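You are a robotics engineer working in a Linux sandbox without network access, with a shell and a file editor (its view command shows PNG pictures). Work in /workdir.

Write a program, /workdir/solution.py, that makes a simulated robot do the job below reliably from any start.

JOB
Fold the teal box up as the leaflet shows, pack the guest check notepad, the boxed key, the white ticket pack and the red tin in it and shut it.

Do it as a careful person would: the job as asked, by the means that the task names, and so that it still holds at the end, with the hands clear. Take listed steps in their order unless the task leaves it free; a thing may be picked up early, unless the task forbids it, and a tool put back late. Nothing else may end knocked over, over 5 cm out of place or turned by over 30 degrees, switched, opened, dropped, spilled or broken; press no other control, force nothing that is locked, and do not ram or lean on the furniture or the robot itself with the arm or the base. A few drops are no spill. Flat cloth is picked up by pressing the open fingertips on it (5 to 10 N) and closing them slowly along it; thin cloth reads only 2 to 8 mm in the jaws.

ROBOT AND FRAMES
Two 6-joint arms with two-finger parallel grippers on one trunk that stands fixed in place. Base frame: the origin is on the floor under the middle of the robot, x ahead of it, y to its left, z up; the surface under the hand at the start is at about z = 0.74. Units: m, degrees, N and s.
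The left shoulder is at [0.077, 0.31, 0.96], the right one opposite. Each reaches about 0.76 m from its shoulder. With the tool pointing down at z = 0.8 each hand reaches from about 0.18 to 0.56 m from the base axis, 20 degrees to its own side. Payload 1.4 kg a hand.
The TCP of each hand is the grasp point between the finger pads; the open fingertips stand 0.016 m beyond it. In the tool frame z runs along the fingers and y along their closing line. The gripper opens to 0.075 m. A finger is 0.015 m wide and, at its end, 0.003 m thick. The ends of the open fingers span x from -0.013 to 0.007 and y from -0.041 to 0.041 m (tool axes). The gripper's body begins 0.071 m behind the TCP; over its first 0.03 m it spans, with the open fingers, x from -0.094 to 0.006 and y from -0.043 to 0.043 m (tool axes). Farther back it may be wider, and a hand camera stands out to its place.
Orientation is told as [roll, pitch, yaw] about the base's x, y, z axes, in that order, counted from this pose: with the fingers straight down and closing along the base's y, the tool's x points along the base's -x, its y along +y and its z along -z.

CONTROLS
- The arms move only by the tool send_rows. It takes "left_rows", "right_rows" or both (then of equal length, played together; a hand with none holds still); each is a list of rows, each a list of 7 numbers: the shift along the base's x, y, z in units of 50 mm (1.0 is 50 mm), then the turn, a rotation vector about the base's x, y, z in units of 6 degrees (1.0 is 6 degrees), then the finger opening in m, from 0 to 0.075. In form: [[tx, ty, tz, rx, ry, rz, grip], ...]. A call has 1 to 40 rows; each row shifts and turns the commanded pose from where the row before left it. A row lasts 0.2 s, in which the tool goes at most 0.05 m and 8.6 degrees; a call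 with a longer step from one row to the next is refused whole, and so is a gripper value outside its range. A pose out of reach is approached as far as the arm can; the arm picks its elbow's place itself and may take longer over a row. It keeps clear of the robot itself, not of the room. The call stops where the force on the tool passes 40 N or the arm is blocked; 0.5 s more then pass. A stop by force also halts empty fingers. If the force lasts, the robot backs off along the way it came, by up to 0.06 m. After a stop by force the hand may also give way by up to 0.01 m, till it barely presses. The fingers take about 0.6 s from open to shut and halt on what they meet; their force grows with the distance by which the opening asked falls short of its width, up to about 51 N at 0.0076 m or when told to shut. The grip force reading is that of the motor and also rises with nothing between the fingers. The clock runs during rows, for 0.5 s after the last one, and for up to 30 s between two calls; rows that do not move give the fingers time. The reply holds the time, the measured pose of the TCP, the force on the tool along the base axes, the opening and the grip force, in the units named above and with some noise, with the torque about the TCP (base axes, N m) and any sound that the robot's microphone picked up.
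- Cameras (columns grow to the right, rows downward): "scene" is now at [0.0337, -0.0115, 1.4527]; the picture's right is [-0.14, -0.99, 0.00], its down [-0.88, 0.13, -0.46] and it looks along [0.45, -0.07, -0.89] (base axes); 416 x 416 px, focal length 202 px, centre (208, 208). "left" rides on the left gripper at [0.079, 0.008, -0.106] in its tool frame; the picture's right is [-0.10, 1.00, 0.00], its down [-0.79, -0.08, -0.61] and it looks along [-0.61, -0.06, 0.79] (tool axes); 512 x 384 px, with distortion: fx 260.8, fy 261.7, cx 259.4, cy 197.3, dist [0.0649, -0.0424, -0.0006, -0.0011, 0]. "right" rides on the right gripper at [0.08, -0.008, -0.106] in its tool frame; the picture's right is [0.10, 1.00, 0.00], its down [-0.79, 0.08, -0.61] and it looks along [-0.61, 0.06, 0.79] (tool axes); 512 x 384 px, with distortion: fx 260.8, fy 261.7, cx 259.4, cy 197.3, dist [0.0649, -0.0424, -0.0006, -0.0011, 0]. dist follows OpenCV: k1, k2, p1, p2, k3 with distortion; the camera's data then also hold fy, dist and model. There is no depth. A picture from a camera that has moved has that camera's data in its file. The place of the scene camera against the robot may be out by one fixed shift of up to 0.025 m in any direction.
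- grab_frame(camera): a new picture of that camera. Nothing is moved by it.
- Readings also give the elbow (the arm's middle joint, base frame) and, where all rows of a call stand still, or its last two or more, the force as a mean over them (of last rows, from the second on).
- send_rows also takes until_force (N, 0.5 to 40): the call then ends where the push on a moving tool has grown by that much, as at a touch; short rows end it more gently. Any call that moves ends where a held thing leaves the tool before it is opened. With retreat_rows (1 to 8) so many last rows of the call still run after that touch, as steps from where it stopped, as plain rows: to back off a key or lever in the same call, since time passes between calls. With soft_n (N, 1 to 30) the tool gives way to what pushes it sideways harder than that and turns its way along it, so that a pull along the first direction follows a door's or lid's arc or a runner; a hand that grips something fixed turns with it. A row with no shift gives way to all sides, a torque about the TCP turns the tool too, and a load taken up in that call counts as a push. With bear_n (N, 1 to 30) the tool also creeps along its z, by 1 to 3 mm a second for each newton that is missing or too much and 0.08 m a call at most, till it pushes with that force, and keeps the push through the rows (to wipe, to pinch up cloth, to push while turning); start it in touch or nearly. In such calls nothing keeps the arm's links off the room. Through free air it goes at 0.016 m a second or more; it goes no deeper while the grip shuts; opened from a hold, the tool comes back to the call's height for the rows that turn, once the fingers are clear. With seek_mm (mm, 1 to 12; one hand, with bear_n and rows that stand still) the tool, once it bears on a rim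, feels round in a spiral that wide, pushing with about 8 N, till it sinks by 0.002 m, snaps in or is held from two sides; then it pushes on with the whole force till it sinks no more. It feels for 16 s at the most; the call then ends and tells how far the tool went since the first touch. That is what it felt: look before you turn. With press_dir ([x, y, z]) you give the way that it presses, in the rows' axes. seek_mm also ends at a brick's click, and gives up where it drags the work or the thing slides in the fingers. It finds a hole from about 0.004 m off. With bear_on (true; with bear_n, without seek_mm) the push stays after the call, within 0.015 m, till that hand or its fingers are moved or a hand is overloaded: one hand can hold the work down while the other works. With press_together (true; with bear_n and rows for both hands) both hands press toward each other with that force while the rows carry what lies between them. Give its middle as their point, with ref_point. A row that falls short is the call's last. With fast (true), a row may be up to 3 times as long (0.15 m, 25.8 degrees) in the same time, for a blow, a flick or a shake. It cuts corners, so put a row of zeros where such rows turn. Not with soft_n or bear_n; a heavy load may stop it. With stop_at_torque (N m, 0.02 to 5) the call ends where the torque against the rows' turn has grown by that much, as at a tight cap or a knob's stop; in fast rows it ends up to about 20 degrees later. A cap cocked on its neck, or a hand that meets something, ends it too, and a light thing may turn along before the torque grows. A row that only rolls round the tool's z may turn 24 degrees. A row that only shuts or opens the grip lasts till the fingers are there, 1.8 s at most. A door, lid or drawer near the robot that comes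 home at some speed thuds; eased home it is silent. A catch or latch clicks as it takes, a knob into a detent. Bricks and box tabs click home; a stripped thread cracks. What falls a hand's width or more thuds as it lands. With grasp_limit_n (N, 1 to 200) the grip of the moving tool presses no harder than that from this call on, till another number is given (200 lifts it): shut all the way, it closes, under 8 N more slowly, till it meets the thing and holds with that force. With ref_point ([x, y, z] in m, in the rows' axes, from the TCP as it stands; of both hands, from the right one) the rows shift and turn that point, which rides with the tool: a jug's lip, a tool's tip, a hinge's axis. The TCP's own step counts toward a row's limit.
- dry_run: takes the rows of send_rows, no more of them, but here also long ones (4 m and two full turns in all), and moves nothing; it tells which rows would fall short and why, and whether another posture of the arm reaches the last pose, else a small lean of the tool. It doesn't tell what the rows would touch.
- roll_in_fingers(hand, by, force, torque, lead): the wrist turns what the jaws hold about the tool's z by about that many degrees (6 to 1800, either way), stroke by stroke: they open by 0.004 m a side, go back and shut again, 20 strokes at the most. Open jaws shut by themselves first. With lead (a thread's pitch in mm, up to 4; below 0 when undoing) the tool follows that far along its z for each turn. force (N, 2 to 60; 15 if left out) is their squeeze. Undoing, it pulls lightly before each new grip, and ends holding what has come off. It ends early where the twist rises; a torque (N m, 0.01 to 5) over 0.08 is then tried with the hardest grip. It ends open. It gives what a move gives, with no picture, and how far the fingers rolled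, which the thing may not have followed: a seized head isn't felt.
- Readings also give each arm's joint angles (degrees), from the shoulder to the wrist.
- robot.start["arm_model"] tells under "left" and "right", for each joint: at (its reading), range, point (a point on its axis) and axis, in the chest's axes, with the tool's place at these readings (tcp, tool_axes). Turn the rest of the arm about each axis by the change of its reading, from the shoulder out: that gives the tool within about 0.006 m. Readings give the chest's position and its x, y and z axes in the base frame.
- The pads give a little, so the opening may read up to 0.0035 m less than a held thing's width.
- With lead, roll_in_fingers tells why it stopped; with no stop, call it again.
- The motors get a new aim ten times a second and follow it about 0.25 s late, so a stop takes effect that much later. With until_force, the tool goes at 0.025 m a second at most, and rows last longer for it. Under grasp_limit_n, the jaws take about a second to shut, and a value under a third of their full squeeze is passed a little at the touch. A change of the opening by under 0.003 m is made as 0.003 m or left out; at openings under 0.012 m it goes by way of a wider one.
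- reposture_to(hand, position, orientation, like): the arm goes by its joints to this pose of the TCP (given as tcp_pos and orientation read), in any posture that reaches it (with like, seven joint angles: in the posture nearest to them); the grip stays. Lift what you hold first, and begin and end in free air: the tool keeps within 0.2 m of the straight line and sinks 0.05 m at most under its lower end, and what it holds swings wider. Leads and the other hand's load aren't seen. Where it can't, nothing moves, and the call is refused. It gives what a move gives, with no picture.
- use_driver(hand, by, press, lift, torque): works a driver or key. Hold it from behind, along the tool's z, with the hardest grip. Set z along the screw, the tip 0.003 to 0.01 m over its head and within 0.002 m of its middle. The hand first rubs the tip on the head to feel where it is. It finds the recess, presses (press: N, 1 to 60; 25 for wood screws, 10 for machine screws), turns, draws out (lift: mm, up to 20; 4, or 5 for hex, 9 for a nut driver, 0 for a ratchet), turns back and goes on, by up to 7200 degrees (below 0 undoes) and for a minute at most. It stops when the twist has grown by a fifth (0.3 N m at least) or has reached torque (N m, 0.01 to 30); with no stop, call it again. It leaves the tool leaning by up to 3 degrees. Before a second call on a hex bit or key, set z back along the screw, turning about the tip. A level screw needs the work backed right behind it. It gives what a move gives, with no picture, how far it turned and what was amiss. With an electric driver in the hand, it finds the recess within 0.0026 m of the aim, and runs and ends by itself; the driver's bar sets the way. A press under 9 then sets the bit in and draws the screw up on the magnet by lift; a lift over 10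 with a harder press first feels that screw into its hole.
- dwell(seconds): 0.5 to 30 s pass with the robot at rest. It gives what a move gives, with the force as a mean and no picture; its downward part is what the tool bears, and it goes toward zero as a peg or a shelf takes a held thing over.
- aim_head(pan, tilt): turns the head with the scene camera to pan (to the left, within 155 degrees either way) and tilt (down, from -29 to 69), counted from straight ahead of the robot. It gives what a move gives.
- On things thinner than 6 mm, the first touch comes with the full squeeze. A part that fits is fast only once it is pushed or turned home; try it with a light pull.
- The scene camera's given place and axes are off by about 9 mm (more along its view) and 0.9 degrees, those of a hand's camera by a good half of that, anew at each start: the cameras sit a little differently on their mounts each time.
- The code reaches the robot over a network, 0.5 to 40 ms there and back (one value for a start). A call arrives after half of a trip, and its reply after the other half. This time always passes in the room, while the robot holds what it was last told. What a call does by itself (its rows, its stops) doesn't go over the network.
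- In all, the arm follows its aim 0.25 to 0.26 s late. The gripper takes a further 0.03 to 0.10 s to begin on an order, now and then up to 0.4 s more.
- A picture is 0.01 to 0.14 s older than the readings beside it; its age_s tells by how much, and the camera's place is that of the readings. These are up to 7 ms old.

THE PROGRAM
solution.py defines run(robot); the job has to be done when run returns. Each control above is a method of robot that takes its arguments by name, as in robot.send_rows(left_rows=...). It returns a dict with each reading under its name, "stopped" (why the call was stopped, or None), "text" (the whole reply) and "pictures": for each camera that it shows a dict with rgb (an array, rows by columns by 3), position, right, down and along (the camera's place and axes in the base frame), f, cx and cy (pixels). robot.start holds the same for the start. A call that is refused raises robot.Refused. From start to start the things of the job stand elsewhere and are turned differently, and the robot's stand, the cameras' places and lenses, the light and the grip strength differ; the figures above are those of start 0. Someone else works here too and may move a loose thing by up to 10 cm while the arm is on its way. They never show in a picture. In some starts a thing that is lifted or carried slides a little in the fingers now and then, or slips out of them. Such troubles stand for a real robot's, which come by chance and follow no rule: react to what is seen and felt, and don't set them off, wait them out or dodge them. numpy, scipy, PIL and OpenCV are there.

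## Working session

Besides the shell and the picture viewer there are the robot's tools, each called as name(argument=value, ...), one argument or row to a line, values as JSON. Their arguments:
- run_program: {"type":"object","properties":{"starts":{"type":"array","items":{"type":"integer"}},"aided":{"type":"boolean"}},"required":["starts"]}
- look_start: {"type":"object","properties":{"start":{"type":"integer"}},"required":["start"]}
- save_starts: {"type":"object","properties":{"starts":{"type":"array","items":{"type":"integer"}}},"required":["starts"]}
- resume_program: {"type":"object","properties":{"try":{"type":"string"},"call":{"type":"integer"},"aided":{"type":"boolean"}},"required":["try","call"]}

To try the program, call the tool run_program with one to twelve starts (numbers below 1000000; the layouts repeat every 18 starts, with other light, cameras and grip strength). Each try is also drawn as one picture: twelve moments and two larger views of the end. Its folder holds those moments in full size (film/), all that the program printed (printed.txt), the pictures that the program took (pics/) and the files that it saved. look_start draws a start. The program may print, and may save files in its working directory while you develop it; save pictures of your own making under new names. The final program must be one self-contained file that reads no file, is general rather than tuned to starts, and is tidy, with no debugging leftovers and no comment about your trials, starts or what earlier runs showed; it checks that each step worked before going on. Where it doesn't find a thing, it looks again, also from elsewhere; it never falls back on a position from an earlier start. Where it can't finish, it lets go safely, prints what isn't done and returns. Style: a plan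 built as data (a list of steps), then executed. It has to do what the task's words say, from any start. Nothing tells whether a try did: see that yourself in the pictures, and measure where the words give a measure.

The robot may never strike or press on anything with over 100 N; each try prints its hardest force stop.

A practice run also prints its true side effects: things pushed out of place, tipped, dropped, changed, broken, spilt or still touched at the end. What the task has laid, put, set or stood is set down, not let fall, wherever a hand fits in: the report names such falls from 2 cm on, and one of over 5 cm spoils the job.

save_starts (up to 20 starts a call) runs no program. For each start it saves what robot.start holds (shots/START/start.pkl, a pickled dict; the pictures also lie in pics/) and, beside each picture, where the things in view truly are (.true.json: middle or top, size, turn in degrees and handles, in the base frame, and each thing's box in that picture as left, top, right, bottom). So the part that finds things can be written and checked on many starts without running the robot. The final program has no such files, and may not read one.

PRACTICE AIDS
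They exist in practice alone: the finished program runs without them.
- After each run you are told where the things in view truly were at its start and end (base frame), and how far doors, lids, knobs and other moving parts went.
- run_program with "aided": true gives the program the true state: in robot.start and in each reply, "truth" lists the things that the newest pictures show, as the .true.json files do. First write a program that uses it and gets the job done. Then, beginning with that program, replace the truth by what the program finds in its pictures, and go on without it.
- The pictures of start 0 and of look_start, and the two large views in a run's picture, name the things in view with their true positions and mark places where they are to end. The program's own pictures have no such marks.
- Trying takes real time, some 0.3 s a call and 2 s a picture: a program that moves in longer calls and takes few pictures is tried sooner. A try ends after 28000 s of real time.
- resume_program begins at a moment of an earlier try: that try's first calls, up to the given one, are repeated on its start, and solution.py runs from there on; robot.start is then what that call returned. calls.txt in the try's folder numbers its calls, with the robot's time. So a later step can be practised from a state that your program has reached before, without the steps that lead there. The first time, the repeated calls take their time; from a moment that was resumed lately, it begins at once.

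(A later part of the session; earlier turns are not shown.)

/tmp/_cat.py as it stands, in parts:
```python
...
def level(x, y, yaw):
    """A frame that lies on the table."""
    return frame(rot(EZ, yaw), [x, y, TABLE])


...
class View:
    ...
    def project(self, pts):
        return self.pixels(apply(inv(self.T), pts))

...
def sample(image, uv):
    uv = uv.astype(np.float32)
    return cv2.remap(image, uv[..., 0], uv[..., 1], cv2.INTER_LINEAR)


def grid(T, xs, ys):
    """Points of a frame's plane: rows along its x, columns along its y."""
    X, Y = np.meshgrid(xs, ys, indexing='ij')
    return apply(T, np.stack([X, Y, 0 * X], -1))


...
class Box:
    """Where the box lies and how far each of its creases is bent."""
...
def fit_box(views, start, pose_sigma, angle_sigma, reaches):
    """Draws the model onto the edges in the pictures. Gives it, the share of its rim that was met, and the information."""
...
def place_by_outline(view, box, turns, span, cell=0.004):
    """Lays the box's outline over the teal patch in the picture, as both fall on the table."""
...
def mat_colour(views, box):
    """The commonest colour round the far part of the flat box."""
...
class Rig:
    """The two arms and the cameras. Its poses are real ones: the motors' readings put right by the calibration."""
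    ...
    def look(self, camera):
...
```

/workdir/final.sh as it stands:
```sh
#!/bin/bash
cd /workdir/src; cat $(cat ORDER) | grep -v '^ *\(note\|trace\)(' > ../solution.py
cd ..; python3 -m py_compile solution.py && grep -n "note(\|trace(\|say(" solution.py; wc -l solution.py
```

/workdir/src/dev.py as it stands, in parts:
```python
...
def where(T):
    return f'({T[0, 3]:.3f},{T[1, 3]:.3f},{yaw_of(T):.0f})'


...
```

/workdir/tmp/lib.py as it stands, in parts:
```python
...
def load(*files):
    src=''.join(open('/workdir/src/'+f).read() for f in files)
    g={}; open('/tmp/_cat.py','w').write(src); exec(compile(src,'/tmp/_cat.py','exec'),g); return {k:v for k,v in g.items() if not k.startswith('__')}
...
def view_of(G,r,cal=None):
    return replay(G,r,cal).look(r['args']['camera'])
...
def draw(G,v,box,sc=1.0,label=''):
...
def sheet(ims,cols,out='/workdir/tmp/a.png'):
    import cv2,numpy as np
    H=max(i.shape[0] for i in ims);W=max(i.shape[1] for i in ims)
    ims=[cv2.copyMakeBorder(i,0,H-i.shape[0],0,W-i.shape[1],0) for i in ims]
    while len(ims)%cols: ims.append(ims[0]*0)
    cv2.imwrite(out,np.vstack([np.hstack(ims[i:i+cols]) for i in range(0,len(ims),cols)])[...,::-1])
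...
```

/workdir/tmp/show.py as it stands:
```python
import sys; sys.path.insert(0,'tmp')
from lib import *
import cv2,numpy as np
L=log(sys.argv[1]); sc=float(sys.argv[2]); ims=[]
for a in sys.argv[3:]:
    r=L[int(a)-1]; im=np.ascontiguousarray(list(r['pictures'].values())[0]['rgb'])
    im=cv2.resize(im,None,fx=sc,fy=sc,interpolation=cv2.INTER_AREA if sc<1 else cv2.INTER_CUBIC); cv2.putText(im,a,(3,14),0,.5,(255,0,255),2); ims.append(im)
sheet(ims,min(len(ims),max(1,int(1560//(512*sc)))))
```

```bash
cd /workdir
cat src/calib.py src/fit.py; ls runs/082_start1005/pics | head -8; python3 tmp/show.py 082_start1005 1.2 3 5 7 2>&1 | tail -2; cat runs/082_start1005/calls.txt | head -8
```

```text
# Leans of the hand (outward, sideways, about itself) from which it looks at the flat box to learn its own errors.
SURVEY = {'right': [(0, 0, 0), (-22, 0, -85), (10, 35, -30), (-25, -30, 25), (28, -20, 70), (0, 10, 100), (-12, -40, -50)],
          'left': [(0, 0, 0), (-15, 10, 60), (25, 30, 20), (5, -30, -25), (35, -10, -45), (10, 0, -85), (-10, 20, -20)]}
HEAD_POSES = [(-10, 60), (-25, 54), (8, 54)]


def leaning(hand, point, outward, sideways, spin):
    """Tool axes for a hand near a point, counted from the plane of its arm."""
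    pan = np.degrees(np.arctan2(point[1] - .3 * SIDE[hand], point[0] - .06))
    return rot(EZ, pan) @ rot(EY, -outward) @ rot(EX, sideways) @ rot(EZ, spin) @ DOWN


def survey_pose(rig, hand, box, lean, lens):
    """A pose with that lean from which the hand's camera sees much of the box's outline, widely spread."""
    rim = apply(box.T, RIM_POINT[~RIM_CREASE])
    mount = inv(lens.tool) @ lens.told
    options = []
    for point in block(np.arange(.24, .56, .04), np.arange(-.5, .25, .05), (TABLE + .13, TABLE + .19)):
        T = frame(leaning(hand, point, *lean), point)
        if rig.room(hand, T) > 8 and rig.table.clearance(apply(T, HAND_OUTLINE)).min() > .055:
            P = apply(inv(T @ mount), rim)
            uv = lens.pixels(P)
            seen = sample(lens.free, uv[None])[0] > 0
            if seen.sum() > 30:
                options.append((np.sum(seen / np.linalg.norm(P, axis=1)) * np.linalg.det(np.cov(uv[seen].T)) ** .5, T))
    return max(options, key=lambda option: option[0])[1] if options else None


def sighting(view, box, turns, span):
    """The flat box as one picture has it: its pose in the camera's axes and a weight, or None."""
    rough, _ = place_by_outline(view, box, turns, span)
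    reaches = (6, 4, 3, 3, 2, 2) if view.camera == 'scene' else (20, 14, 10, 7, 5, 4, 3, 3)
    found, share, info = fit_box([view], rough, (.03, .03, .03, 4, 4, 5), {}, reaches)
    if share < .55:
        return None
    unexplained = np.diag(np.r_[[.001] * 3, [.0035] * 3] ** 2)
    spread = np.linalg.inv(info[:6, :6] + np.eye(6)) + unexplained
    return view, inv(view.T) @ found.T, np.linalg.cholesky(np.linalg.inv(spread)).T


def solve_calibration(rig, sightings, box):
    """Sets the joint offsets, arm bases and camera mounts that make all sightings agree, and gives the box's place.
    Whatever its joints are off by, an arm in its home posture has the fingertips about where they are read."""
    arm = [.7, .35, .3, 3, 2, 3, .0015, .0015, .002, .004, .004, .006, .007, .007, .007]
    sigma = np.r_[arm, arm, [.02, .02, .02, .012, .012, .012], .2, .2, 30, .002]
    start = level(*box.T[:2, 3], yaw_of(box.T))

    def adopt(u):
        left, right, scene, (x, y, yaw, z) = np.split(u * sigma, (15, 30, 36))
        for hand, p in zip(HANDS, (left, right)):
            home = frame(DOWN, [.35, .3 * SIDE[hand], 1])
            rig.offsets[hand], rig.mounts[hand] = p[:6], twist(p[9:])
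            rig.bases[hand] = frame(None, p[6:9] + (home - forward(hand, inverse(hand, home) + p[:6]))[:3, 3])
        rig.mounts['scene'] = twist(scene)
        return start @ frame(rot(EZ, yaw), [x, y, z])

    def misfit(u):
        T = adopt(u)
        errors = [W @ untwist(inv(rig.camera_pose(view) @ seen) @ T) for view, seen, W in sightings]
        return np.concatenate([e / (1 + e @ e / 40) ** .25 for e in errors] + [u])

    return box.at(adopt(least_squares(misfit, np.zeros(len(sigma)), ftol=1e-4).x))


def find_blank(rig):
    for pan, tilt in HEAD_POSES:
        rig.aim_head(pan, tilt)
        seen = sighting(rig.look('scene'), Box(level(.42, -.15, 0)), range(0, 360, 4), .35)
        if seen is not None:
            return seen
    raise Failed('the flat box was not found')


def calibrate(rig):
    """Uses the flat box as the target that shows the errors of the arms and cameras. Gives the box and the pictures."""
    rig.forget_calibration()
    rig.travel({h: rig.park_pose(h) for h in HANDS}, grip=dict.fromkeys(HANDS, OPEN))
    view, place, _ = first = find_blank(rig)
    box = Box(view.T @ place)
    rig.table = Table(view, mat_colour([view], box), box, {})
    sightings = [first]
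    for hand in ('right', 'left'):
        lens = rig.look(hand)
        for lean in SURVEY[hand]:
            T = survey_pose(rig, hand, box, lean, lens)
            if T is not None:
                rig.travel({hand: T}, rest=2)
                seen = sighting(rig.look(hand), box, range(-12, 13, 3), .06)
                if seen is not None:
                    sightings.append(seen)
                    box = solve_calibration(rig, sightings, box)
        rig.park(hand)
    last = find_blank(rig)
    drift = untwist(inv(view.told @ place) @ last[0].told @ last[1])
    if np.hypot(*drift[:2]) > .006 or abs(drift[5]) > .025:
        raise Failed('the box moved while it was being measured')
    box = solve_calibration(rig, sightings + [last], box)
    views = {camera: [view for view, _, _ in sightings + [last] if view.camera == camera] for camera in (*HANDS, 'scene')}
    if min(len(views[hand]) for hand in HANDS) < 3:
        raise Failed('a hand camera did not make out the box')
    for view in sum(views.values(), []):
        view.T = rig.camera_pose(view)
    return box, views


def _rim():
    """Points along the outlines of the panels: panel, place, outward normal, and whether it is a crease."""
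    rows = []
    for k, (name, (_, _, _, outline)) in enumerate(PANELS.items()):
        for a, b in zip(outline, np.roll(outline, -1, 0)):
            count = int(np.linalg.norm(b - a) / .005)
            normal = unit([b[1] - a[1], a[0] - b[0]])
            normal *= np.sign(np.dot(a - outline.mean(0), normal))
            for p in a + np.outer((np.arange(count) + .5) / max(count, 1), b - a):
                beyond = [n for n in NAMES if depth_inside(PANELS[n][3], p + normal * .0005) > 0]
                if not beyond or beyond[0] == PANELS[name][0]:
                    rows.append((k, [*p, 0], [*normal, 0], bool(beyond)))
    return [np.array(column) for column in zip(*rows)]


RIM_PANEL, RIM_POINT, RIM_NORMAL, RIM_CREASE = _rim()
RIM_MOVED = np.array([[n in carried_by(name) for n in NAMES[1:]] for name in NAMES])[RIM_PANEL]


def rim_points(box, names=NAMES, above=-1.0):
    """Where the rims of these panels are, as far as they are higher over the table than that."""
    F = np.array([box.frames[n] for n in NAMES])[RIM_PANEL]
    P = np.einsum('nij,nj->ni', F[:, :3, :3], RIM_POINT) + F[:, :3, 3]
    return P[np.isin(RIM_PANEL, [NAMES.index(n) for n in names]) & (P[:, 2] > TABLE + above)]


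def rim_in_view(view, box):
    """The rim points that the picture should show: number, place, pixel, outward direction in the picture."""
    F = np.array([box.frames[n] for n in NAMES])[RIM_PANEL]
    eye, up = view.T[:3, 3], F[:, :3, 2]
    face = np.sign(((eye - F[:, :3, 3]) * up).sum(1))[:, None]
    P = np.einsum('nij,nj->ni', F[:, :3, :3], RIM_POINT) + F[:, :3, 3] + up * (1 + face) * CARD / 2
    N = np.einsum('nij,nj->ni', F[:, :3, :3], RIM_NORMAL)
    uv = view.project(P)
    level = np.array([0] + [abs(box.angles[n]) < 12 for n in NAMES[1:]], bool)[RIM_PANEL]
    k = np.flatnonzero((sample(view.free, uv[None])[0] > 0) & (~RIM_CREASE | (level & (face[:, 0] > 0))))
    k = k[~box.hides(eye, P[k])]
    P, N, up, face, uv = P[k], N[k], up[k], face[k], uv[k]
    along = view.project(P + .001 * np.cross(N, up)) - uv
    out = np.column_stack([-along[:, 1], along[:, 0]]) / (np.linalg.norm(along, axis=1)[:, None] + 1e-9)
    cut_shows = ((eye - P) * N).sum(1)[:, None] > 0
    out *= np.sign(((view.project(P + .001 * (N - .5 * cut_shows * face * up)) - uv) * out).sum(1))[:, None]
    return k, P, uv, out


def profiles(image, uv, out, steps):
    """The picture along short lines across an edge, averaged a little along it."""
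    S = uv[:, None] + out[:, None] * steps[:, None]
    along = np.column_stack([-out[:, 1], out[:, 0]])[:, None]
    return np.mean([sample(image, S + k * along).astype(np.float32) for k in (-1.2, 0, 1.2)], 0)


def peaks(response, steps, reach):
    """For each line the offset of its best peak near the middle, and the peak's height."""
    inner = response[:, 1:-1]
    is_peak = (inner >= response[:, :-2]) & (inner >= response[:, 2:]) & (abs(steps[1:-1]) <= reach)
    j = (np.minimum(inner, 4) * is_peak * np.exp(-(steps[1:-1] / reach) ** 2)).argmax(1) + 1
    n = np.arange(len(j))
    a, b, c = response[n, j - 1], response[n, j], response[n, j + 1]
    return steps[j] + .5 * np.clip(.5 * (a - c) / (a - 2 * b + c - 1e-9), -.5, .5), b * is_peak[n, j - 1]


def rim_offsets(view, k, uv, out, reach):
    """By how many pixels the picture's edges lie outside the model's, and which were found."""
    steps = np.arange(-reach - 4, reach + 4.1, .5)
    teal, light, free = (profiles(image, uv, out, steps) for image in (view.teal, view.light, view.free))
    cut = -ndimage.gaussian_filter1d(teal, 2, order=1) / .012 * (ndimage.maximum_filter1d(teal, 11) > .22)
    crease = ndimage.gaussian_filter1d(light, 2.5, order=2) / .0012 * (ndimage.minimum_filter1d(teal, 13) > .15)
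    response = np.where(RIM_CREASE[k, None], crease * (reach <= 5), cut) * (ndimage.minimum_filter1d(free, 7) > .9)
    offset, height = peaks(response, steps, reach)
    return offset, height > 1


def evidence(views, box, names=NAMES):
    """How well the pictures bear out the cut edges of these panels: an edge that is met counts for it, one that is not against."""
    total = 0.0
    for view in views:
        k, _, uv, out = rim_in_view(view, box)
        meant = np.isin(RIM_PANEL[k], [NAMES.index(n) for n in names]) & ~RIM_CREASE[k]
        if meant.any():
            offset, found = rim_offsets(view, k[meant], uv[meant], out[meant], 2.5)
            total += np.sum(found * np.exp(-(offset / 2.5) ** 2) - .3)
    return total


def gauged(views, box, name, angles, lead):
    """The box with a crease at that one of these angles which the pictures bear out best, if it leads the present one by so much."""
    carried = [n for n in NAMES if name in carried_by(n)]
    scores = ndimage.gaussian_filter1d([evidence(views, box.bent({name: angle}), carried) for angle in angles], .7)
    return box.bent({name: angles[scores.argmax()]}) if scores.max() > max(evidence(views, box, carried) + lead, 4) else box


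def twist(x):
    return frame(Rot.from_rotvec(x[3:6]).as_matrix(), x[:3])


def untwist(T):
    return np.r_[T[:3, 3], Rot.from_matrix(T[:3, :3]).as_rotvec()]


def rim_slopes(view, box, k, P, uv, out):
    """How the rim points move across their edges with the box's pose and with each crease."""
    G = np.stack([((view.project(P + 1e-4 * e) - uv) * out).sum(1) / 1e-4 for e in np.eye(3)], 1)
    R = box.T[:3, :3]
    bends = [(np.cross(box.frames[n][:3, :3] @ PANELS[n][2], P - apply(box.frames[n], PANELS[n][1])) * G).sum(1) for n in NAMES[1:]]
    return np.hstack([G @ R, np.cross(P - box.T[:3, 3], G) @ R, np.column_stack(bends) * RIM_MOVED[k]])


def fit_box(views, start, pose_sigma, angle_sigma, reaches):
    """Draws the model onto the edges in the pictures. Gives it, the share of its rim that was met, and the information."""
    sigma = np.r_[pose_sigma[:3], np.radians(pose_sigma[3:]), np.radians([angle_sigma.get(n, .01) for n in NAMES[1:]])]
    x, box, share, info = np.zeros(len(sigma)), start, 0.0, np.zeros((len(sigma),) * 2)
    for reach in reaches:
        slopes, offsets, expected = [], [], 0
        for view in views:
            k, P, uv, out = rim_in_view(view, box)
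            if len(k) > 3:
                offset, found = rim_offsets(view, k, uv, out, reach)
                slopes.append(rim_slopes(view, box, k, P, uv, out)[found])
                offsets.append(offset[found])
                expected += np.sum(~RIM_CREASE[k] | found)
        if not slopes:
            return start, 0.0, 0 * info
        J, r, step = np.vstack(slopes), np.concatenate(offsets), 0 * x
        for scale in np.maximum(reach * np.array([.5, .3, .2, .15]), .5):
            weight = 1 / (scale ** 2 + (r - J @ step) ** 2) ** 2 * scale ** 2 / 4
            info = J.T @ (J * weight[:, None])
            step = np.linalg.solve(info + np.diag(sigma ** -2), J.T @ (weight * r) - x / sigma ** 2)
        x += step
        box = Box(start.T @ twist(x), {n: start.angles[n] + d for n, d in zip(NAMES[1:], np.degrees(x[6:]))})
        share = np.sum(abs(r - J @ step) < 1.2) / max(expected, 40)
    return box, share, info


def place_by_outline(view, box, turns, span, cell=0.004):
    """Lays the box's outline over the teal patch in the picture, as both fall on the table."""
    n, m = int((span + .42) / cell), int(.42 / cell)
    middle, eye = np.array([*box.T[:2, 3], TABLE + CARD]), view.T[:3, 3]
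    steps = np.arange(-n, n + 1) * cell
    uv = view.project(grid(frame(None, middle), steps, steps))
    votes = np.clip((sample(view.teal, uv) - .2) * 10, -1, 1) * sample(view.free, uv)
    best = (-np.inf, box)
    for turn in turns:
        turned = box.at(about(EZ, middle, turn) @ box.T)
        shape = np.zeros((2 * m + 1,) * 2, np.uint8)
        for name in NAMES:
            P = turned.corners(name) - eye
            P = eye + P * (middle[2] - eye[2]) / np.minimum(P[:, 2:], -.02) - middle
            cv2.fillConvexPoly(shape, np.round((P[:, 1::-1] / cell + m) * 8).astype(np.int32), 1, shift=3)
        match = cv2.matchTemplate(votes.astype(np.float32), shape.astype(np.float32), cv2.TM_CCORR)
        i, j = np.unravel_index(match.argmax(), match.shape)
        score = match[i, j] * cell ** 2
        if score > best[0]:
            best = (score, box.at(shifted(turned.T, np.array([i + m - n, j + m - n, 0]) * cell)))
    return best[1], best[0]
000_left.json
000_left.png
000_right.json
000_right.png
000_scene.json
000_scene.png
003_scene.json
003_scene.png
1 3.2 s send_rows
2 4.3 s aim_head
3 4.3 s grab_frame
4 6.0 s aim_head
5 6.1 s grab_frame
6 8.0 s aim_head
7 8.1 s grab_frame
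8 9.3 s send_rows
```

View /workdir/tmp/a.png

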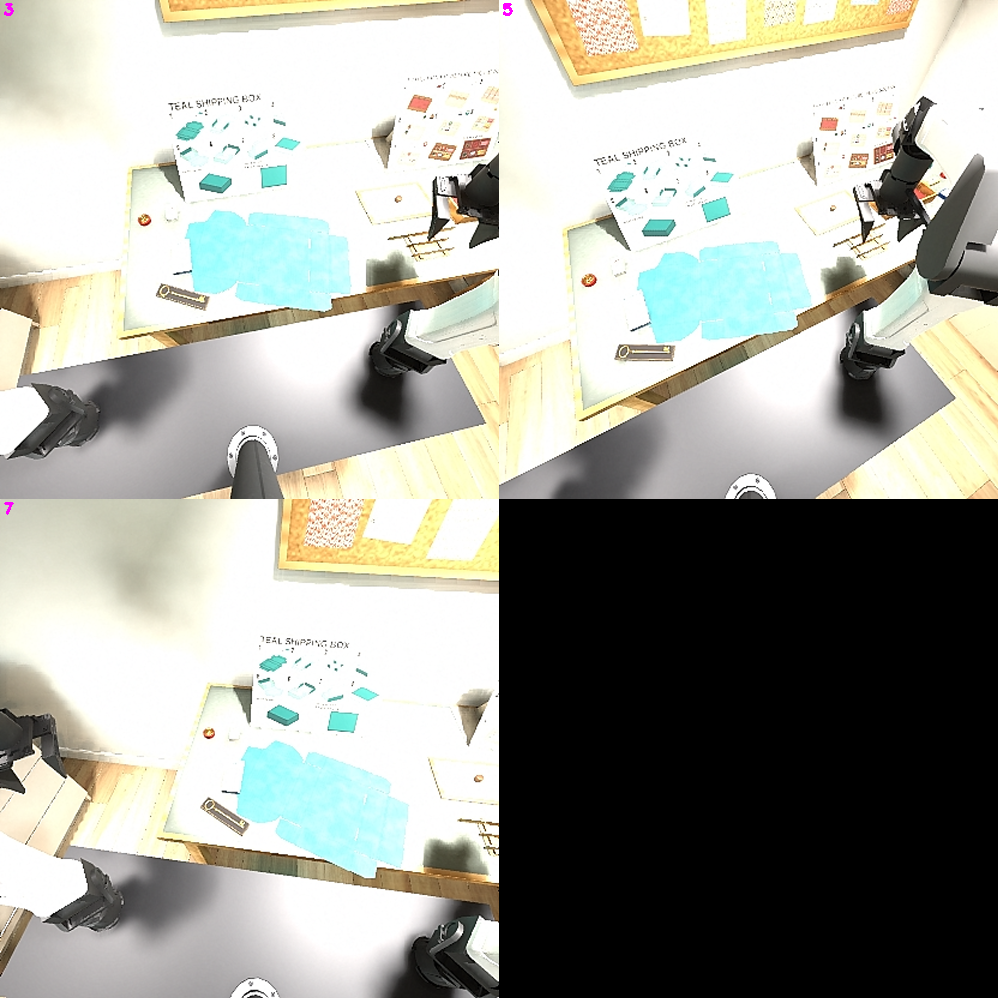

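```bash
cd /workdir && cat tmp/lib.py tmp/lib2.py; cat src/table.py
```

```text
import sys,pickle,glob,os
CORE=open('/workdir/src/ORDER').read().split()
def load(*files):
    src=''.join(open('/workdir/src/'+f).read() for f in files)
    g={}; open('/tmp/_cat.py','w').write(src); exec(compile(src,'/tmp/_cat.py','exec'),g); return {k:v for k,v in g.items() if not k.startswith('__')}
def log(run):
    return pickle.load(open((glob.glob(f'/workdir/runs/{run}/log.pkl') or glob.glob(f'/workdir/runs/{run}*/log.pkl'))[0],'rb'))
def replay(G,r,cal=None):
    """a Rig standing at a log record"""
    class R:
        start=r;Refused=KeyError
        def grab_frame(s,camera): return r
    rig=G['Rig'](R());c=cal or r
    rig.offsets=dict(c['offsets']);rig.bases=dict(c.get('bases',rig.bases));rig.mounts=dict(c['mounts'])
    return rig
def view_of(G,r,cal=None):
    return replay(G,r,cal).look(r['args']['camera'])
TN = {'front': 'front wall', 'top': 'wall top', 'inner': 'inner wall', 'back': 'back wall', 'lid': 'lid', 'flap': 'lid flap'}
for _n, _w in (('-', 'left'), ('+', 'right')):
    TN.update({'side' + _n: _w + ' side', 'wing' + _n: _w + ' lid wing', 'front ear' + _n: _w + ' front ear', 'back ear' + _n: _w + ' back ear'})
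def tbox(G,r):
    T=r['true'];b=T['teal box']
    return G['Box'](G['frame'](G['rot'](G['EZ'],b['yaw']),[*b['centre'][:2],.74]),{n:T.get('teal box '+t,{}).get('now',0.) for n,t in TN.items()})
def draw(G,v,box,sc=1.0,label=''):
    import cv2,numpy as np
    im=cv2.resize(v.rgb,None,fx=sc,fy=sc,interpolation=cv2.INTER_CUBIC)
    k,P,uv,out=G['rim_in_view'](v,box)
    if len(k):
        o,f=G['rim_offsets'](v,k,uv,out,3)
        for p,a,b in zip(uv,o,f): cv2.circle(im,tuple(int(x) for x in((p+.5)*sc-.5)*4),int(4*max(sc*.7,1)),(255,255,0) if b and abs(a)<1.2 else (255,0,0),-1,shift=2)
    cv2.putText(im,label,(3,14),0,.5,(255,0,255),2)
    return im
def sheet(ims,cols,out='/workdir/tmp/a.png'):
    import cv2,numpy as np
    H=max(i.shape[0] for i in ims);W=max(i.shape[1] for i in ims)
    ims=[cv2.copyMakeBorder(i,0,H-i.shape[0],0,W-i.shape[1],0) for i in ims]
    while len(ims)%cols: ims.append(ims[0]*0)
    cv2.imwrite(out,np.vstack([np.hstack(ims[i:i+cols]) for i in range(0,len(ims),cols)])[...,::-1])
def job_at(G,run,n):
    """Job and Rig as they stood after call n of a run"""
    r=log(run)[n-1]; a=r['after']; rig=replay(G,r,a); rig.aim=a['aim']; job=G['Job'](rig)
    vars(job).update({k:G['Box'](*v[1:]) if isinstance(v,tuple) and len(v)==3 and isinstance(v[0],str) else v for k,v in a['job'].items()})
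    return job
import sys,os; sys.path.insert(0,'/workdir/tmp')
from lib import *
import numpy as np
os.chdir('/tmp'); G=load(*CORE,'dev.py'); os.chdir('/workdir'); globals().update(G)
g=G['Job'].__init__.__globals__; g['OUT']=sys.stdout
def job_at(run,n,L=None):
    r=(L or log(run))[n-1]
    class R:
        start=r;Refused=KeyError
        def grab_frame(s,camera): return r
    job=Job(R()); restore(job,r['after']); return job
def worth_map(job,*needs,yaws=range(-30,61,15)):
    origin=inv(job.box.T); needs=[[w for w in n if w.room>0] for n in needs]
    xs=np.arange(.28,.56,.02); ys=np.arange(-.46,-.15,.04)
    print('     '+' | '.join(f'yaw {y:<4d}'.ljust(3*len(ys)-1) for y in yaws))
    for x in xs[::-1]:
        row=[]
        for yaw in yaws:
            P=np.array([level(x,y,yaw) for y in ys]); m=np.min([np.max([job.merit(w,P@origin) for w in n],0) for n in needs],0)
            row.append(' '.join(' .' if v<-50 else f'{max(v,-9):2.0f}' for v in m))
        print(f'{x:.2f} '+' | '.join(row))


THICK = .016
NOTEPAD, KEY, TICKETS, TIN = 'guest check notepad', 'boxed key', 'white ticket pack', 'red tin'
SIZES = {NOTEPAD: (.108, .054), KEY: (.146, .038), TICKETS: (.064, .032), TIN: (.04, .04)}

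# Colours as (brightness, red, blue) against the table's mat, on a log scale: the least and the most of each.
TONE_STEP = (.15, .035, .04)
LOOKS = {NOTEPAD: [((-.5, -.24, .16), (.7, -.07, .32)), ((.3, -.2, .1), (.7, -.03, .3))],
         KEY: [((-1.2, .08, -.12), (-.25, .2, .05)), ((-1.0, .1, -.4), (-.1, .22, -.1))],
         TICKETS: [((.05, .05, .01), (.7, .17, .11)), ((-.2, .12, .01), (.4, .28, .1))],
         TIN: [((-.9, .33, -.7), (.1, .95, .02))],
         'mat': [((-1.1, -.03, -.03), (.08, .025, .03))],
         'card': [((-1.5, -1.3, -.1), (.5, -.35, .2))],
         'wood': [((0, .14, -.4), (.6, .26, -.1))],
         'grey': [((-.3, -.03, .09), (.5, .04, .16)), ((-2.5, -.05, -.05), (-1.2, .05, .15))]}

# Colours that a thing takes on in a glare, though they are not its alone.
GLARES = {NOTEPAD: [((0, -.12, .04), (.7, .08, .2))], TICKETS: [((.12, -.02, 0), (.7, .1, .16))],
          KEY: [((-1.3, .03, -.5), (0, .32, .06))], TIN: [((-.4, .17, -.7), (.5, .4, -.14))]}


def tones(rgb, mat):
    c = np.log((rgb + 8) / (mat + 8))
    return np.stack([c.mean(-1), c[..., 0] - c[..., 1], c[..., 2] - c[..., 1]], -1)


def unlike(tone, looks):
    """How far colours lie outside those of a kind of thing."""
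    return np.min([np.linalg.norm((tone - np.clip(tone, *ends)) / TONE_STEP, axis=-1) for ends in looks], 0)


def sheen(brightness, cell):
    """How much brighter than the mat the surroundings of each cell are."""
    every = int(.012 / cell)
    return cv2.resize(np.maximum(ndimage.median_filter(brightness[::every, ::every], 13), 0), brightness.shape[::-1])


def mat_colour(views, box):
    """The commonest colour round the far part of the flat box."""
    P = grid(box.T, np.arange(-.22, .22, .008), np.arange(-.25, .38, .008)).reshape(-1, 3)
    depth = np.max([depth_inside(PANELS[n][3], apply(inv(box.T), P)[:, :2]) for n in NAMES], 0)
    P = P[None, (depth < -.015) & (depth > -.06) & (P[:, 0] > box.T[0, 3] - .04)]
    colours = np.vstack([sample(v.smooth, uv)[(sample(v.free, uv) > 0) & (sample(v.teal, uv) < .15)] for v in views for uv in [v.project(P)]])
    tone = tones(colours, 0) / (.3, .04, .04)
    alike = np.linalg.norm(tone[::10, None] - tone, axis=2) < 1
    return np.median(colours[alike[alike.sum(1).argmax()]], 0)


def footprint(name, T, margin=0.0):
    length, width = np.array(SIZES[name]) / 2 + margin
    return apply(T, [(-length, -width, 0), (length, -width, 0), (length, width, 0), (-length, width, 0)])


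def match_thing(view, mat, box, name, middle, span, cell, yaws, doubt):
    """The places, at the height of the middle and within a span of it, that look most like a thing, and how much so.
    The thing's top has to show its colours, and the table or the card has to show round its outline."""
    length, width = SIZES[name]
    sight = view.T[:3, 3] - middle
    foot = sight * (1, 1, 0) * THICK / sight[2]
    reach = int((np.hypot(length, width) / 2 + np.linalg.norm(foot) + .016) / cell)
    steps = np.arange(-int(span / cell) - reach, int(span / cell) + reach + 1) * cell
    P = grid(frame(None, middle + THICK * EZ), steps, steps)
    uv = view.project(P)
    blur = .002 / cell * (view.camera in HANDS)
    tone, free = tones(ndimage.gaussian_filter(sample(view.smooth, uv), (blur, blur, 0)), mat), sample(view.free, uv)
    tone[..., 0] -= sheen(tone[..., 0] * free, cell)
    far = {kind: unlike(tone, looks) for kind, looks in LOOKS.items()}
    on_box = sample(view.covered([box.corners(n) for n in NAMES], 8), uv)
    ground = np.clip(2 - np.minimum(far['mat'], far['card'] + 2 * (on_box == 0)), 0, 1)
    votes = np.min([far[kind] for kind in LOOKS if kind != name], 0) - 1.5 * far[name]
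    votes = np.clip(np.maximum(votes, .8 * np.minimum(far['mat'], 1) - unlike(tone, GLARES[name])), -1, 1) * free
    ground = ground * free - 2 * np.maximum(votes, 0)
    P = P[reach:-reach, reach:-reach] - THICK * EZ
    near = np.arange(-reach, reach + 1) * cell

    def match(yaw):
        x, y, _ = np.moveaxis([abs(grid(inv(frame(rot(EZ, yaw), share * foot)), near, near)) for share in (0, .5, 1)], -1, 0)
        outside = np.hypot(x, y) - width / 2 if name == TIN else np.maximum(x - length / 2, y - width / 2)
        face, ring = np.clip(.5 - outside[0] / cell, 0, 1), np.clip(.5 + (.006 - abs(outside.min(0) - .008)) / cell, 0, 1)
        return sum(cv2.matchTemplate(image.astype(np.float32), (mask / mask.sum()).astype(np.float32), cv2.TM_CCORR)
                   for image, mask in ((votes, face), (ground * .7, ring)))

    scores = np.array([match(yaw) for yaw in yaws[:1 if name == TIN else None]]) - doubt(P)
    best = scores.max(0)
    tops = np.argwhere(best == ndimage.maximum_filter(best, int(.05 / cell)))
    return [(frame(rot(EZ, yaws[scores[:, i, j].argmax()]), P[i, j]), best[i, j]) for i, j in tops[np.argsort(-best[tuple(tops.T)])[:4]]]


def stands_out(view, mat, name, T):
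    """How clearly a thing is set off from what lies round it, on the side where it is least so: from 0 to 1."""
    size, contrasts = np.array([*SIZES[name], 0]) / 2, [1]
    for out in (EX, EY, -EX, -EY):
        edge = size * (out + np.outer(np.linspace(-.5, .5, 9), np.cross(EZ, out)) * (.5 if name == TIN else 1))
        facing = np.dot(apply(inv(T), view.T[:3, 3]) - size * out, out) > 0
        uv = view.project(apply(T, [edge - .007 * out + THICK * EZ, edge + .008 * out + THICK * EZ * (not facing)]))
        free = sample(view.free, uv).all(0)
        if free.sum() > 3:
            inner, outer = np.median(tones(sample(view.smooth, uv), mat)[:, free], 1)
            contrasts.append(np.linalg.norm((inner - outer) / TONE_STEP))
    return min(contrasts)


def find_thing(view, mat, box, name, middle, span, doubt):
    rough = match_thing(view, mat, box, name, middle, span, .003, range(0, 180, 6), doubt)
    fine = [match_thing(view, mat, box, name, T[:3, 3], .018, .0015, yaw_of(T) + np.arange(-8, 9, 2), doubt)[0]
            for T, score in rough if score > rough[0][1] - .7]
    return max(((T, score - .7 * (1 - stands_out(view, mat, name, T))) for T, score in fine), key=lambda find: find[1])


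class Table:
    """The table top as one picture from above shows it: its edges, and what stands on it and has to be kept clear of.
    That is all that is neither mat nor part of the job: low at the front of the table, tall at its back."""
    CELL, CORNER, SHAPE = .005, np.array([0, -.95, TABLE]), (200, 310)

    def __init__(self, view, mat, box, things):
        self.cells = grid(frame(None, self.CORNER), *(np.arange(n) * self.CELL for n in self.SHAPE))
        uv = view.project(self.cells)
        colours = sample(view.smooth, uv)
        tone = tones(colours, mat)
        even = np.linalg.norm([ndimage.gaussian_gradient_magnitude(tone[..., k], .7) / most for k, most in enumerate((.05, .025, .025))], axis=0) < 1
        plain, shiny = (ndimage.binary_opening(even & mask & (sample(view.free, uv) > 0), np.ones((3, 3))) for mask in
                        (unlike(tone, LOOKS['mat']) < 1, (unlike(tone * (0, 1, 1), LOOKS['mat']) < 1) | (colours.max(-1) > 245)))
        blank = self.distance([box.corners(n) for n in NAMES])
        ours = (blank < .015) | (self.distance([footprint(name, T) for name, T in things.items()]) < .025)
        reached = ndimage.binary_propagation(plain & (blank < .03), mask=plain | (ours & (blank > .015)))
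        self.bare = ndimage.binary_propagation(plain & reached, mask=shiny)
        self.front = np.percentile(self.cells[self.bare, 0], .3) - .015
        self.left = np.percentile(self.cells[self.bare, 1], 99.7) + .015
        taken = ndimage.binary_opening(~ndimage.binary_dilation(self.bare) & ~ours & (self.inset(self.cells) > .025), np.ones((5, 5)))
        tall = taken & (self.cells[..., 0] > self.front + .33)
        self.clutter = ndimage.binary_opening(taken, np.ones((18, 18)))
        self.low, self.tall = ((ndimage.distance_transform_edt(~mask) - 1) * self.CELL for mask in (taken, tall))

    def distance(self, outlines):
        mask = np.ones(self.SHAPE, np.uint8)
        for outline in outlines:
            cv2.fillConvexPoly(mask, np.round((outline - self.CORNER)[:, 1::-1] / self.CELL).astype(np.int32), 0)
        return ndimage.distance_transform_edt(mask) * self.CELL + mask.all()

    def read(self, field, points):
        i, j = np.moveaxis(np.clip((points - self.CORNER)[..., :2] / self.CELL + .5, 0, np.subtract(self.SHAPE, 1)).astype(int), -1, 0)
        return field[i, j]

    def inset(self, points):
        """How far points lie inside the near and the left edge."""
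        return np.minimum(points[..., 0] - self.front, self.left - points[..., 1])

    def clearance(self, points):
        """How far points keep from the obstacles. The tall ones lean back a little."""
        height = points[..., 2] - TABLE
        return np.minimum(np.maximum(self.read(self.low, points), height - .05),
                          np.maximum(self.read(self.tall, points - .15 * height[..., None] * EX), height - .28))
```

save_starts(
  starts=[2000,2001,2002,2003,2004,2005,2006,2007,2008,2009,2010,2011,2012,2013,2014,2015,2016,2017,2018,2019],
)

```text
shots/2000: start.pkl, pics/000_scene.true.json, pics/000_right.true.json, pics/000_left.true.json
shots/2001: start.pkl, pics/000_scene.true.json, pics/000_right.true.json, pics/000_left.true.json
shots/2002: start.pkl, pics/000_scene.true.json, pics/000_right.true.json, pics/000_left.true.json
shots/2003: start.pkl, pics/000_scene.true.json, pics/000_right.true.json, pics/000_left.true.json
shots/2004: start.pkl, pics/000_scene.true.json, pics/000_right.true.json, pics/000_left.true.json
shots/2005: start.pkl, pics/000_scene.true.json, pics/000_right.true.json, pics/000_left.true.json
shots/2006: start.pkl, pics/000_scene.true.json, pics/000_right.true.json, pics/000_left.true.json
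shots/2007: start.pkl, pics/000_scene.true.json, pics/000_right.true.json, pics/000_left.true.json
shots/2008: start.pkl, pics/000_scene.true.json, pics/000_right.true.json, pics/000_left.true.json
shots/2009: start.pkl, pics/000_scene.true.json, pics/000_right.true.json, pics/000_left.true.json
shots/2010: start.pkl, pics/000_scene.true.json, pics/000_right.true.json, pics/000_left.true.json
shots/2011: start.pkl, pics/000_scene.true.json, pics/000_right.true.json, pics/000_left.true.json
shots/2012: start.pkl, pics/000_scene.true.json, pics/000_right.true.json, pics/000_left.true.json
shots/2013: start.pkl, pics/000_scene.true.json, pics/000_right.true.json, pics/000_left.true.json
shots/2014: start.pkl, pics/000_scene.true.json, pics/000_right.true.json, pics/000_left.true.json
shots/2015: start.pkl, pics/000_scene.true.json, pics/000_right.true.json, pics/000_left.true.json
shots/2016: start.pkl, pics/000_scene.true.json, pics/000_right.true.json, pics/000_left.true.json
shots/2017: start.pkl, pics/000_scene.true.json, pics/000_right.true.json, pics/000_left.true.json
shots/2018: start.pkl, pics/000_scene.true.json, pics/000_right.true.json, pics/000_left.true.json
shots/2019: start.pkl, pics/000_scene.true.json, pics/000_right.true.json, pics/000_left.true.json
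```

save_starts(
  starts=[2020,2021,2022,2023,2024,2025,2026,2027,2028,2029,2030,2031,2032,2033,2034,2035,2036,2037,2038,1005],
)

```text
shots/2020: start.pkl, pics/000_scene.true.json, pics/000_right.true.json, pics/000_left.true.json
shots/2021: start.pkl, pics/000_scene.true.json, pics/000_right.true.json, pics/000_left.true.json
shots/2022: start.pkl, pics/000_scene.true.json, pics/000_right.true.json, pics/000_left.true.json
shots/2023: start.pkl, pics/000_scene.true.json, pics/000_right.true.json, pics/000_left.true.json
shots/2024: start.pkl, pics/000_scene.true.json, pics/000_right.true.json, pics/000_left.true.json
shots/2025: start.pkl, pics/000_scene.true.json, pics/000_right.true.json, pics/000_left.true.json
shots/2026: start.pkl, pics/000_scene.true.json, pics/000_right.true.json, pics/000_left.true.json
shots/2027: start.pkl, pics/000_scene.true.json, pics/000_right.true.json, pics/000_left.true.json
shots/2028: start.pkl, pics/000_scene.true.json, pics/000_right.true.json, pics/000_left.true.json
shots/2029: start.pkl, pics/000_scene.true.json, pics/000_right.true.json, pics/000_left.true.json
shots/2030: start.pkl, pics/000_scene.true.json, pics/000_right.true.json, pics/000_left.true.json
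shots/2031: start.pkl, pics/000_scene.true.json, pics/000_right.true.json, pics/000_left.true.json
shots/2032: start.pkl, pics/000_scene.true.json, pics/000_right.true.json, pics/000_left.true.json
shots/2033: start.pkl, pics/000_scene.true.json, pics/000_right.true.json, pics/000_left.true.json
shots/2034: start.pkl, pics/000_scene.true.json, pics/000_right.true.json, pics/000_left.true.json
shots/2035: start.pkl, pics/000_scene.true.json, pics/000_right.true.json, pics/000_left.true.json
shots/2036: start.pkl, pics/000_scene.true.json, pics/000_right.true.json, pics/000_left.true.json
shots/2037: start.pkl, pics/000_scene.true.json, pics/000_right.true.json, pics/000_left.true.json
shots/2038: start.pkl, pics/000_scene.true.json, pics/000_right.true.json, pics/000_left.true.json
shots/1005: start.pkl, pics/000_scene.true.json, pics/000_right.true.json, pics/000_left.true.json
```

```bash
cd /workdir && ls shots | tr '\n' ' '; ls shots/1005 shots/1005/pics; ls tmp/*.py | tr '\n' ' '
```

```text
0 1 10 1005 11 12 13 14 15 16 17 19 2 20 2000 2001 2002 2003 2004 2005 2006 2007 2008 2009 2010 2011 2012 2013 2014 2015 2016 2017 2018 2019 2020 2021 2022 2023 2024 2025 2026 2027 2028 2029 2030 2031 2032 2033 2034 2035 2036 2037 2038 21 22 23 24 25 26 27 28 29 3 30 31 32 33 34 35 4 43 48 5 51 6 7 8 9 shots/1005:
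pics
start.pkl

shots/1005/pics:
000_left.json
000_left.png
000_left.true.json
000_right.json
000_right.png
000_right.true.json
000_scene.json
000_scene.png
000_scene.true.json
tmp/ang.py tmp/c1.py tmp/c2.py tmp/c3.py tmp/c4.py tmp/c5.py tmp/c6.py tmp/c7.py tmp/c8.py tmp/c9.py tmp/d1.py tmp/d2.py tmp/d3.py tmp/dry.py tmp/e.py tmp/e1.py tmp/ed.py tmp/errfit.py tmp/f1.py tmp/f2.py tmp/f3.py tmp/f4.py tmp/f5.py tmp/f6.py tmp/fing.py tmp/flatfit.py tmp/fr.py tmp/g1.py tmp/g2.py tmp/g3.py tmp/k1.py tmp/k10.py tmp/k2.py tmp/k3.py tmp/k4.py tmp/k5.py tmp/k6.py tmp/k7.py tmp/k8.py tmp/k9.py tmp/kin0.py tmp/lay.py tmp/lib.py tmp/lib2.py tmp/maps.py tmp/mock.py tmp/mont.py tmp/o1.py tmp/o2.py tmp/ov.py tmp/p.py tmp/q.py tmp/r1.py tmp/rd.py tmp/reach.py tmp/show.py tmp/stiff.py tmp/sw.py tmp/t1.py tmp/t2.py tmp/t_hand.py tmp/t_hand2.py tmp/t_table.py tmp/tab.py tmp/tb.py tmp/tones.py tmp/tones2.py tmp/undefined.py tmp/v1.py tmp/x.py tmp/x2.py 
```

```bash
cd /workdir && cat tmp/t_table.py | head -50; cat > tmp/bright.py <<'E'
import sys; sys.path.insert(0,'tmp')
from lib2 import *
import json,cv2
def shot(n):
    s=pickle.load(open(f'shots/{n}/start.pkl','rb'))
    class R:
        start=s;Refused=KeyError
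        def grab_frame(self,camera): return s
    tr={}
    for c in('left','right','scene'):
        j=json.load(open(f'shots/{n}/pics/000_{c}.true.json'))
        for t in (j if isinstance(j,list) else j['things']): tr[t['name']]=t
    b=tr['teal box']
    return Rig(R()),Box(level(*b['centre'][:2],b['yaw'])),tr
if __name__=='__main__':
    rows=[]
    for n in sorted(map(int,os.listdir('shots'))):
        rig,box,tr=shot(n); out=[]
        for c in('scene','right','left'):
            v=rig.look(c)
            P=grid(box.T,np.arange(-.08,.08,.01),np.arange(-.1,.25,.01)); uv=v.project(P); f=sample(v.free,uv)>0
            col=np.median(sample(v.smooth,uv)[f],0) if f.sum()>5 else np.zeros(3)
            try: m=mat_colour([v],box)
            except Exception: m=np.zeros(3)
            out.append((col.round().astype(int),m.round().astype(int),np.percentile(sample(v.teal,uv)[f],10).round(2) if f.sum()>5 else 0))
        rows.append((out[0][1][1],n,out))
    rows.sort(key=lambda r:-r[0])
    for _,n,o in rows[:16]+rows[-4:]: print(n,*o[0],'|',*o[1])
    print(len(rows)); print(sorted([(int(o[1][1][1]),n) for _,n,o in rows])[-10:])
E
python3 tmp/bright.py
```

```text
import sys; sys.path.insert(0,'tmp')
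import lib; lib.CORE[:]='kin.py body.py cam.py box.py fit.py rig.py table.py'.split()
from tones import *
import time
ims=[]
for k in range(18):
    d=things(k); b=d['teal box']; v=shot(k,'scene')
    box,_=place_by_outline(v,Box(level(*b['centre'][:2],b['yaw'])),range(-6,7,2),.06)
    off=box.T[:3,3]-[*b['centre'][:2],TABLE]
    mat=mat_colour([v],box); tb=Table(v,mat,box); out=f'{k:2d} front {tb.front:.3f} left {tb.left:.3f} '; found={}
    t0=time.time()
    for n in SIZES:
        T,sc=find_thing(v,mat,n,np.array([.48,0,TABLE]),.36,.003,lambda P: tb.inset(P)>-.005)
        e=untwist(inv(shifted(pose_of(d[n]),off))@T) if n in d else np.full(6,9)
        out+=f' {IT[n]} {sc:.2f} {np.hypot(*e[:2])*1000:.0f}/{(np.degrees(e[5])+90)%180-90 if n!=TIN else 0:.0f}'
        if np.hypot(*e[:2])<.03: found[n]=T
    print(out)
    tb.mark_obstacles(found)
    P=grid(frame(None,[0,0,TABLE]),np.arange(.80,.12,-.004),np.arange(.48,-.8,-.004)); im=sample(v.rgb,v.project(P)).copy()
    im[tb.clearance(P)<.001,0]=255; im[tb.clearance(P+[0,0,.1])<.001,2]=255; im[abs(tb.inset(P))<.002]=(255,255,0); ims.append(im)
sheet(ims,4)
1005 [136 253 253] [254 255 254] 0.22 | [ 96 200 204] [170 181 173] 0.38
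33 [ 75 165 162] [216 224 205] 0.35 | [ 93 194 188] [204 211 191] 0.35
26 [ 96 187 178] [204 208 187] 0.33 | [ 98 202 191] [182 191 169] 0.35
29 [126 235 222] [203 203 177] 0.29 | [112 203 189] [189 180 155] 0.29
2007 [ 56 131 127] [195 199 182] 0.37 | [ 64 135 136] [122 128 120] 0.38
2034 [103 211 214] [187 196 184] 0.38 | [116 228 230] [207 213 200] 0.35
28 [110 200 191] [197 191 170] 0.3 | [114 220 218] [199 204 187] 0.34
2009 [106 223 229] [180 190 182] 0.38 | [ 88 182 190] [154 165 161] 0.38
2006 [ 77 157 142] [183 183 154] 0.31 | [101 193 176] [188 186 156] 0.31
2017 [ 86 190 194] [168 177 168] 0.4 | [ 87 190 192] [159 173 162] 0.4
2024 [ 77 172 179] [162 175 170] 0.4 | [ 62 141 149] [140 151 148] 0.4
9 [ 67 152 144] [173 174 154] 0.36 | [ 85 172 164] [153 157 138] 0.35
2013 [ 91 186 177] [170 174 152] 0.36 | [ 98 191 178] [189 188 161] 0.32
30 [ 83 169 161] [167 170 151] 0.36 | [ 76 163 156] [196 201 182] 0.35
2026 [ 99 194 182] [169 170 148] 0.34 | [ 71 162 162] [127 145 134] 0.41
2027 [ 96 204 213] [149 168 164] 0.4 | [ 97 200 206] [162 176 168] 0.38
10 [ 53 135 147] [102 113 113] 0.47 | [ 73 161 172] [137 142 140] 0.41
2 [40 98 94] [103 105  93] 0.42 | [ 55 131 133] [117 123 113] 0.42
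2014 [ 64 137 135] [97 98 87] 0.38 | [ 85 179 171] [142 146 125] 0.36
2008 [ 41 105 105] [60 66 58] 0.45 | [ 51 123 121] [101 108  97] 0.41
78
[(191, 26), (196, 8), (198, 2001), (201, 30), (204, 28), (206, 35), (206, 2000), (211, 33), (213, 2034), (217, 2019)]
```

```bash
cd /workdir && cat > tmp/x.py <<'E'
import sys; sys.path.insert(0,'tmp')
from bright import *
L=log('082_start1005'); ims=[]
for k in (3,5,7):
    v=view_of(G,L[k-1])
    rough,sc=place_by_outline(v,Box(level(.42,-.15,0)),range(0,360,4),.35)
    found,share,info=fit_box([v],rough,(.03,.03,.03,4,4,5),{},(6,4,3,3,2,2))
    print(where(rough.T),sc,where(found.T),found.T[2,3],share)
    im=draw(G,v,found,2.5); ims.append(im[400:850,300:900])
    if k==3:
        t=np.clip(v.teal*500,0,255).astype(np.uint8); ims.append(cv2.resize(np.dstack([t]*3),None,fx=2.5,fy=2.5)[400:850,300:900])
sheet(ims[:2],2)
E
python3 tmp/x.py
```

```text
(0.408,-0.066,100) 0.003883793 (0.407,-0.066,99) 0.7418670034633196 0.08681672025723473
(0.408,-0.062,100) 0.0043519638 (0.409,-0.064,100) 0.7408017168232797 0.08306709265175719
(0.072,-0.266,164) -0.0019434843 (0.072,-0.266,164) 0.74 0.0
```

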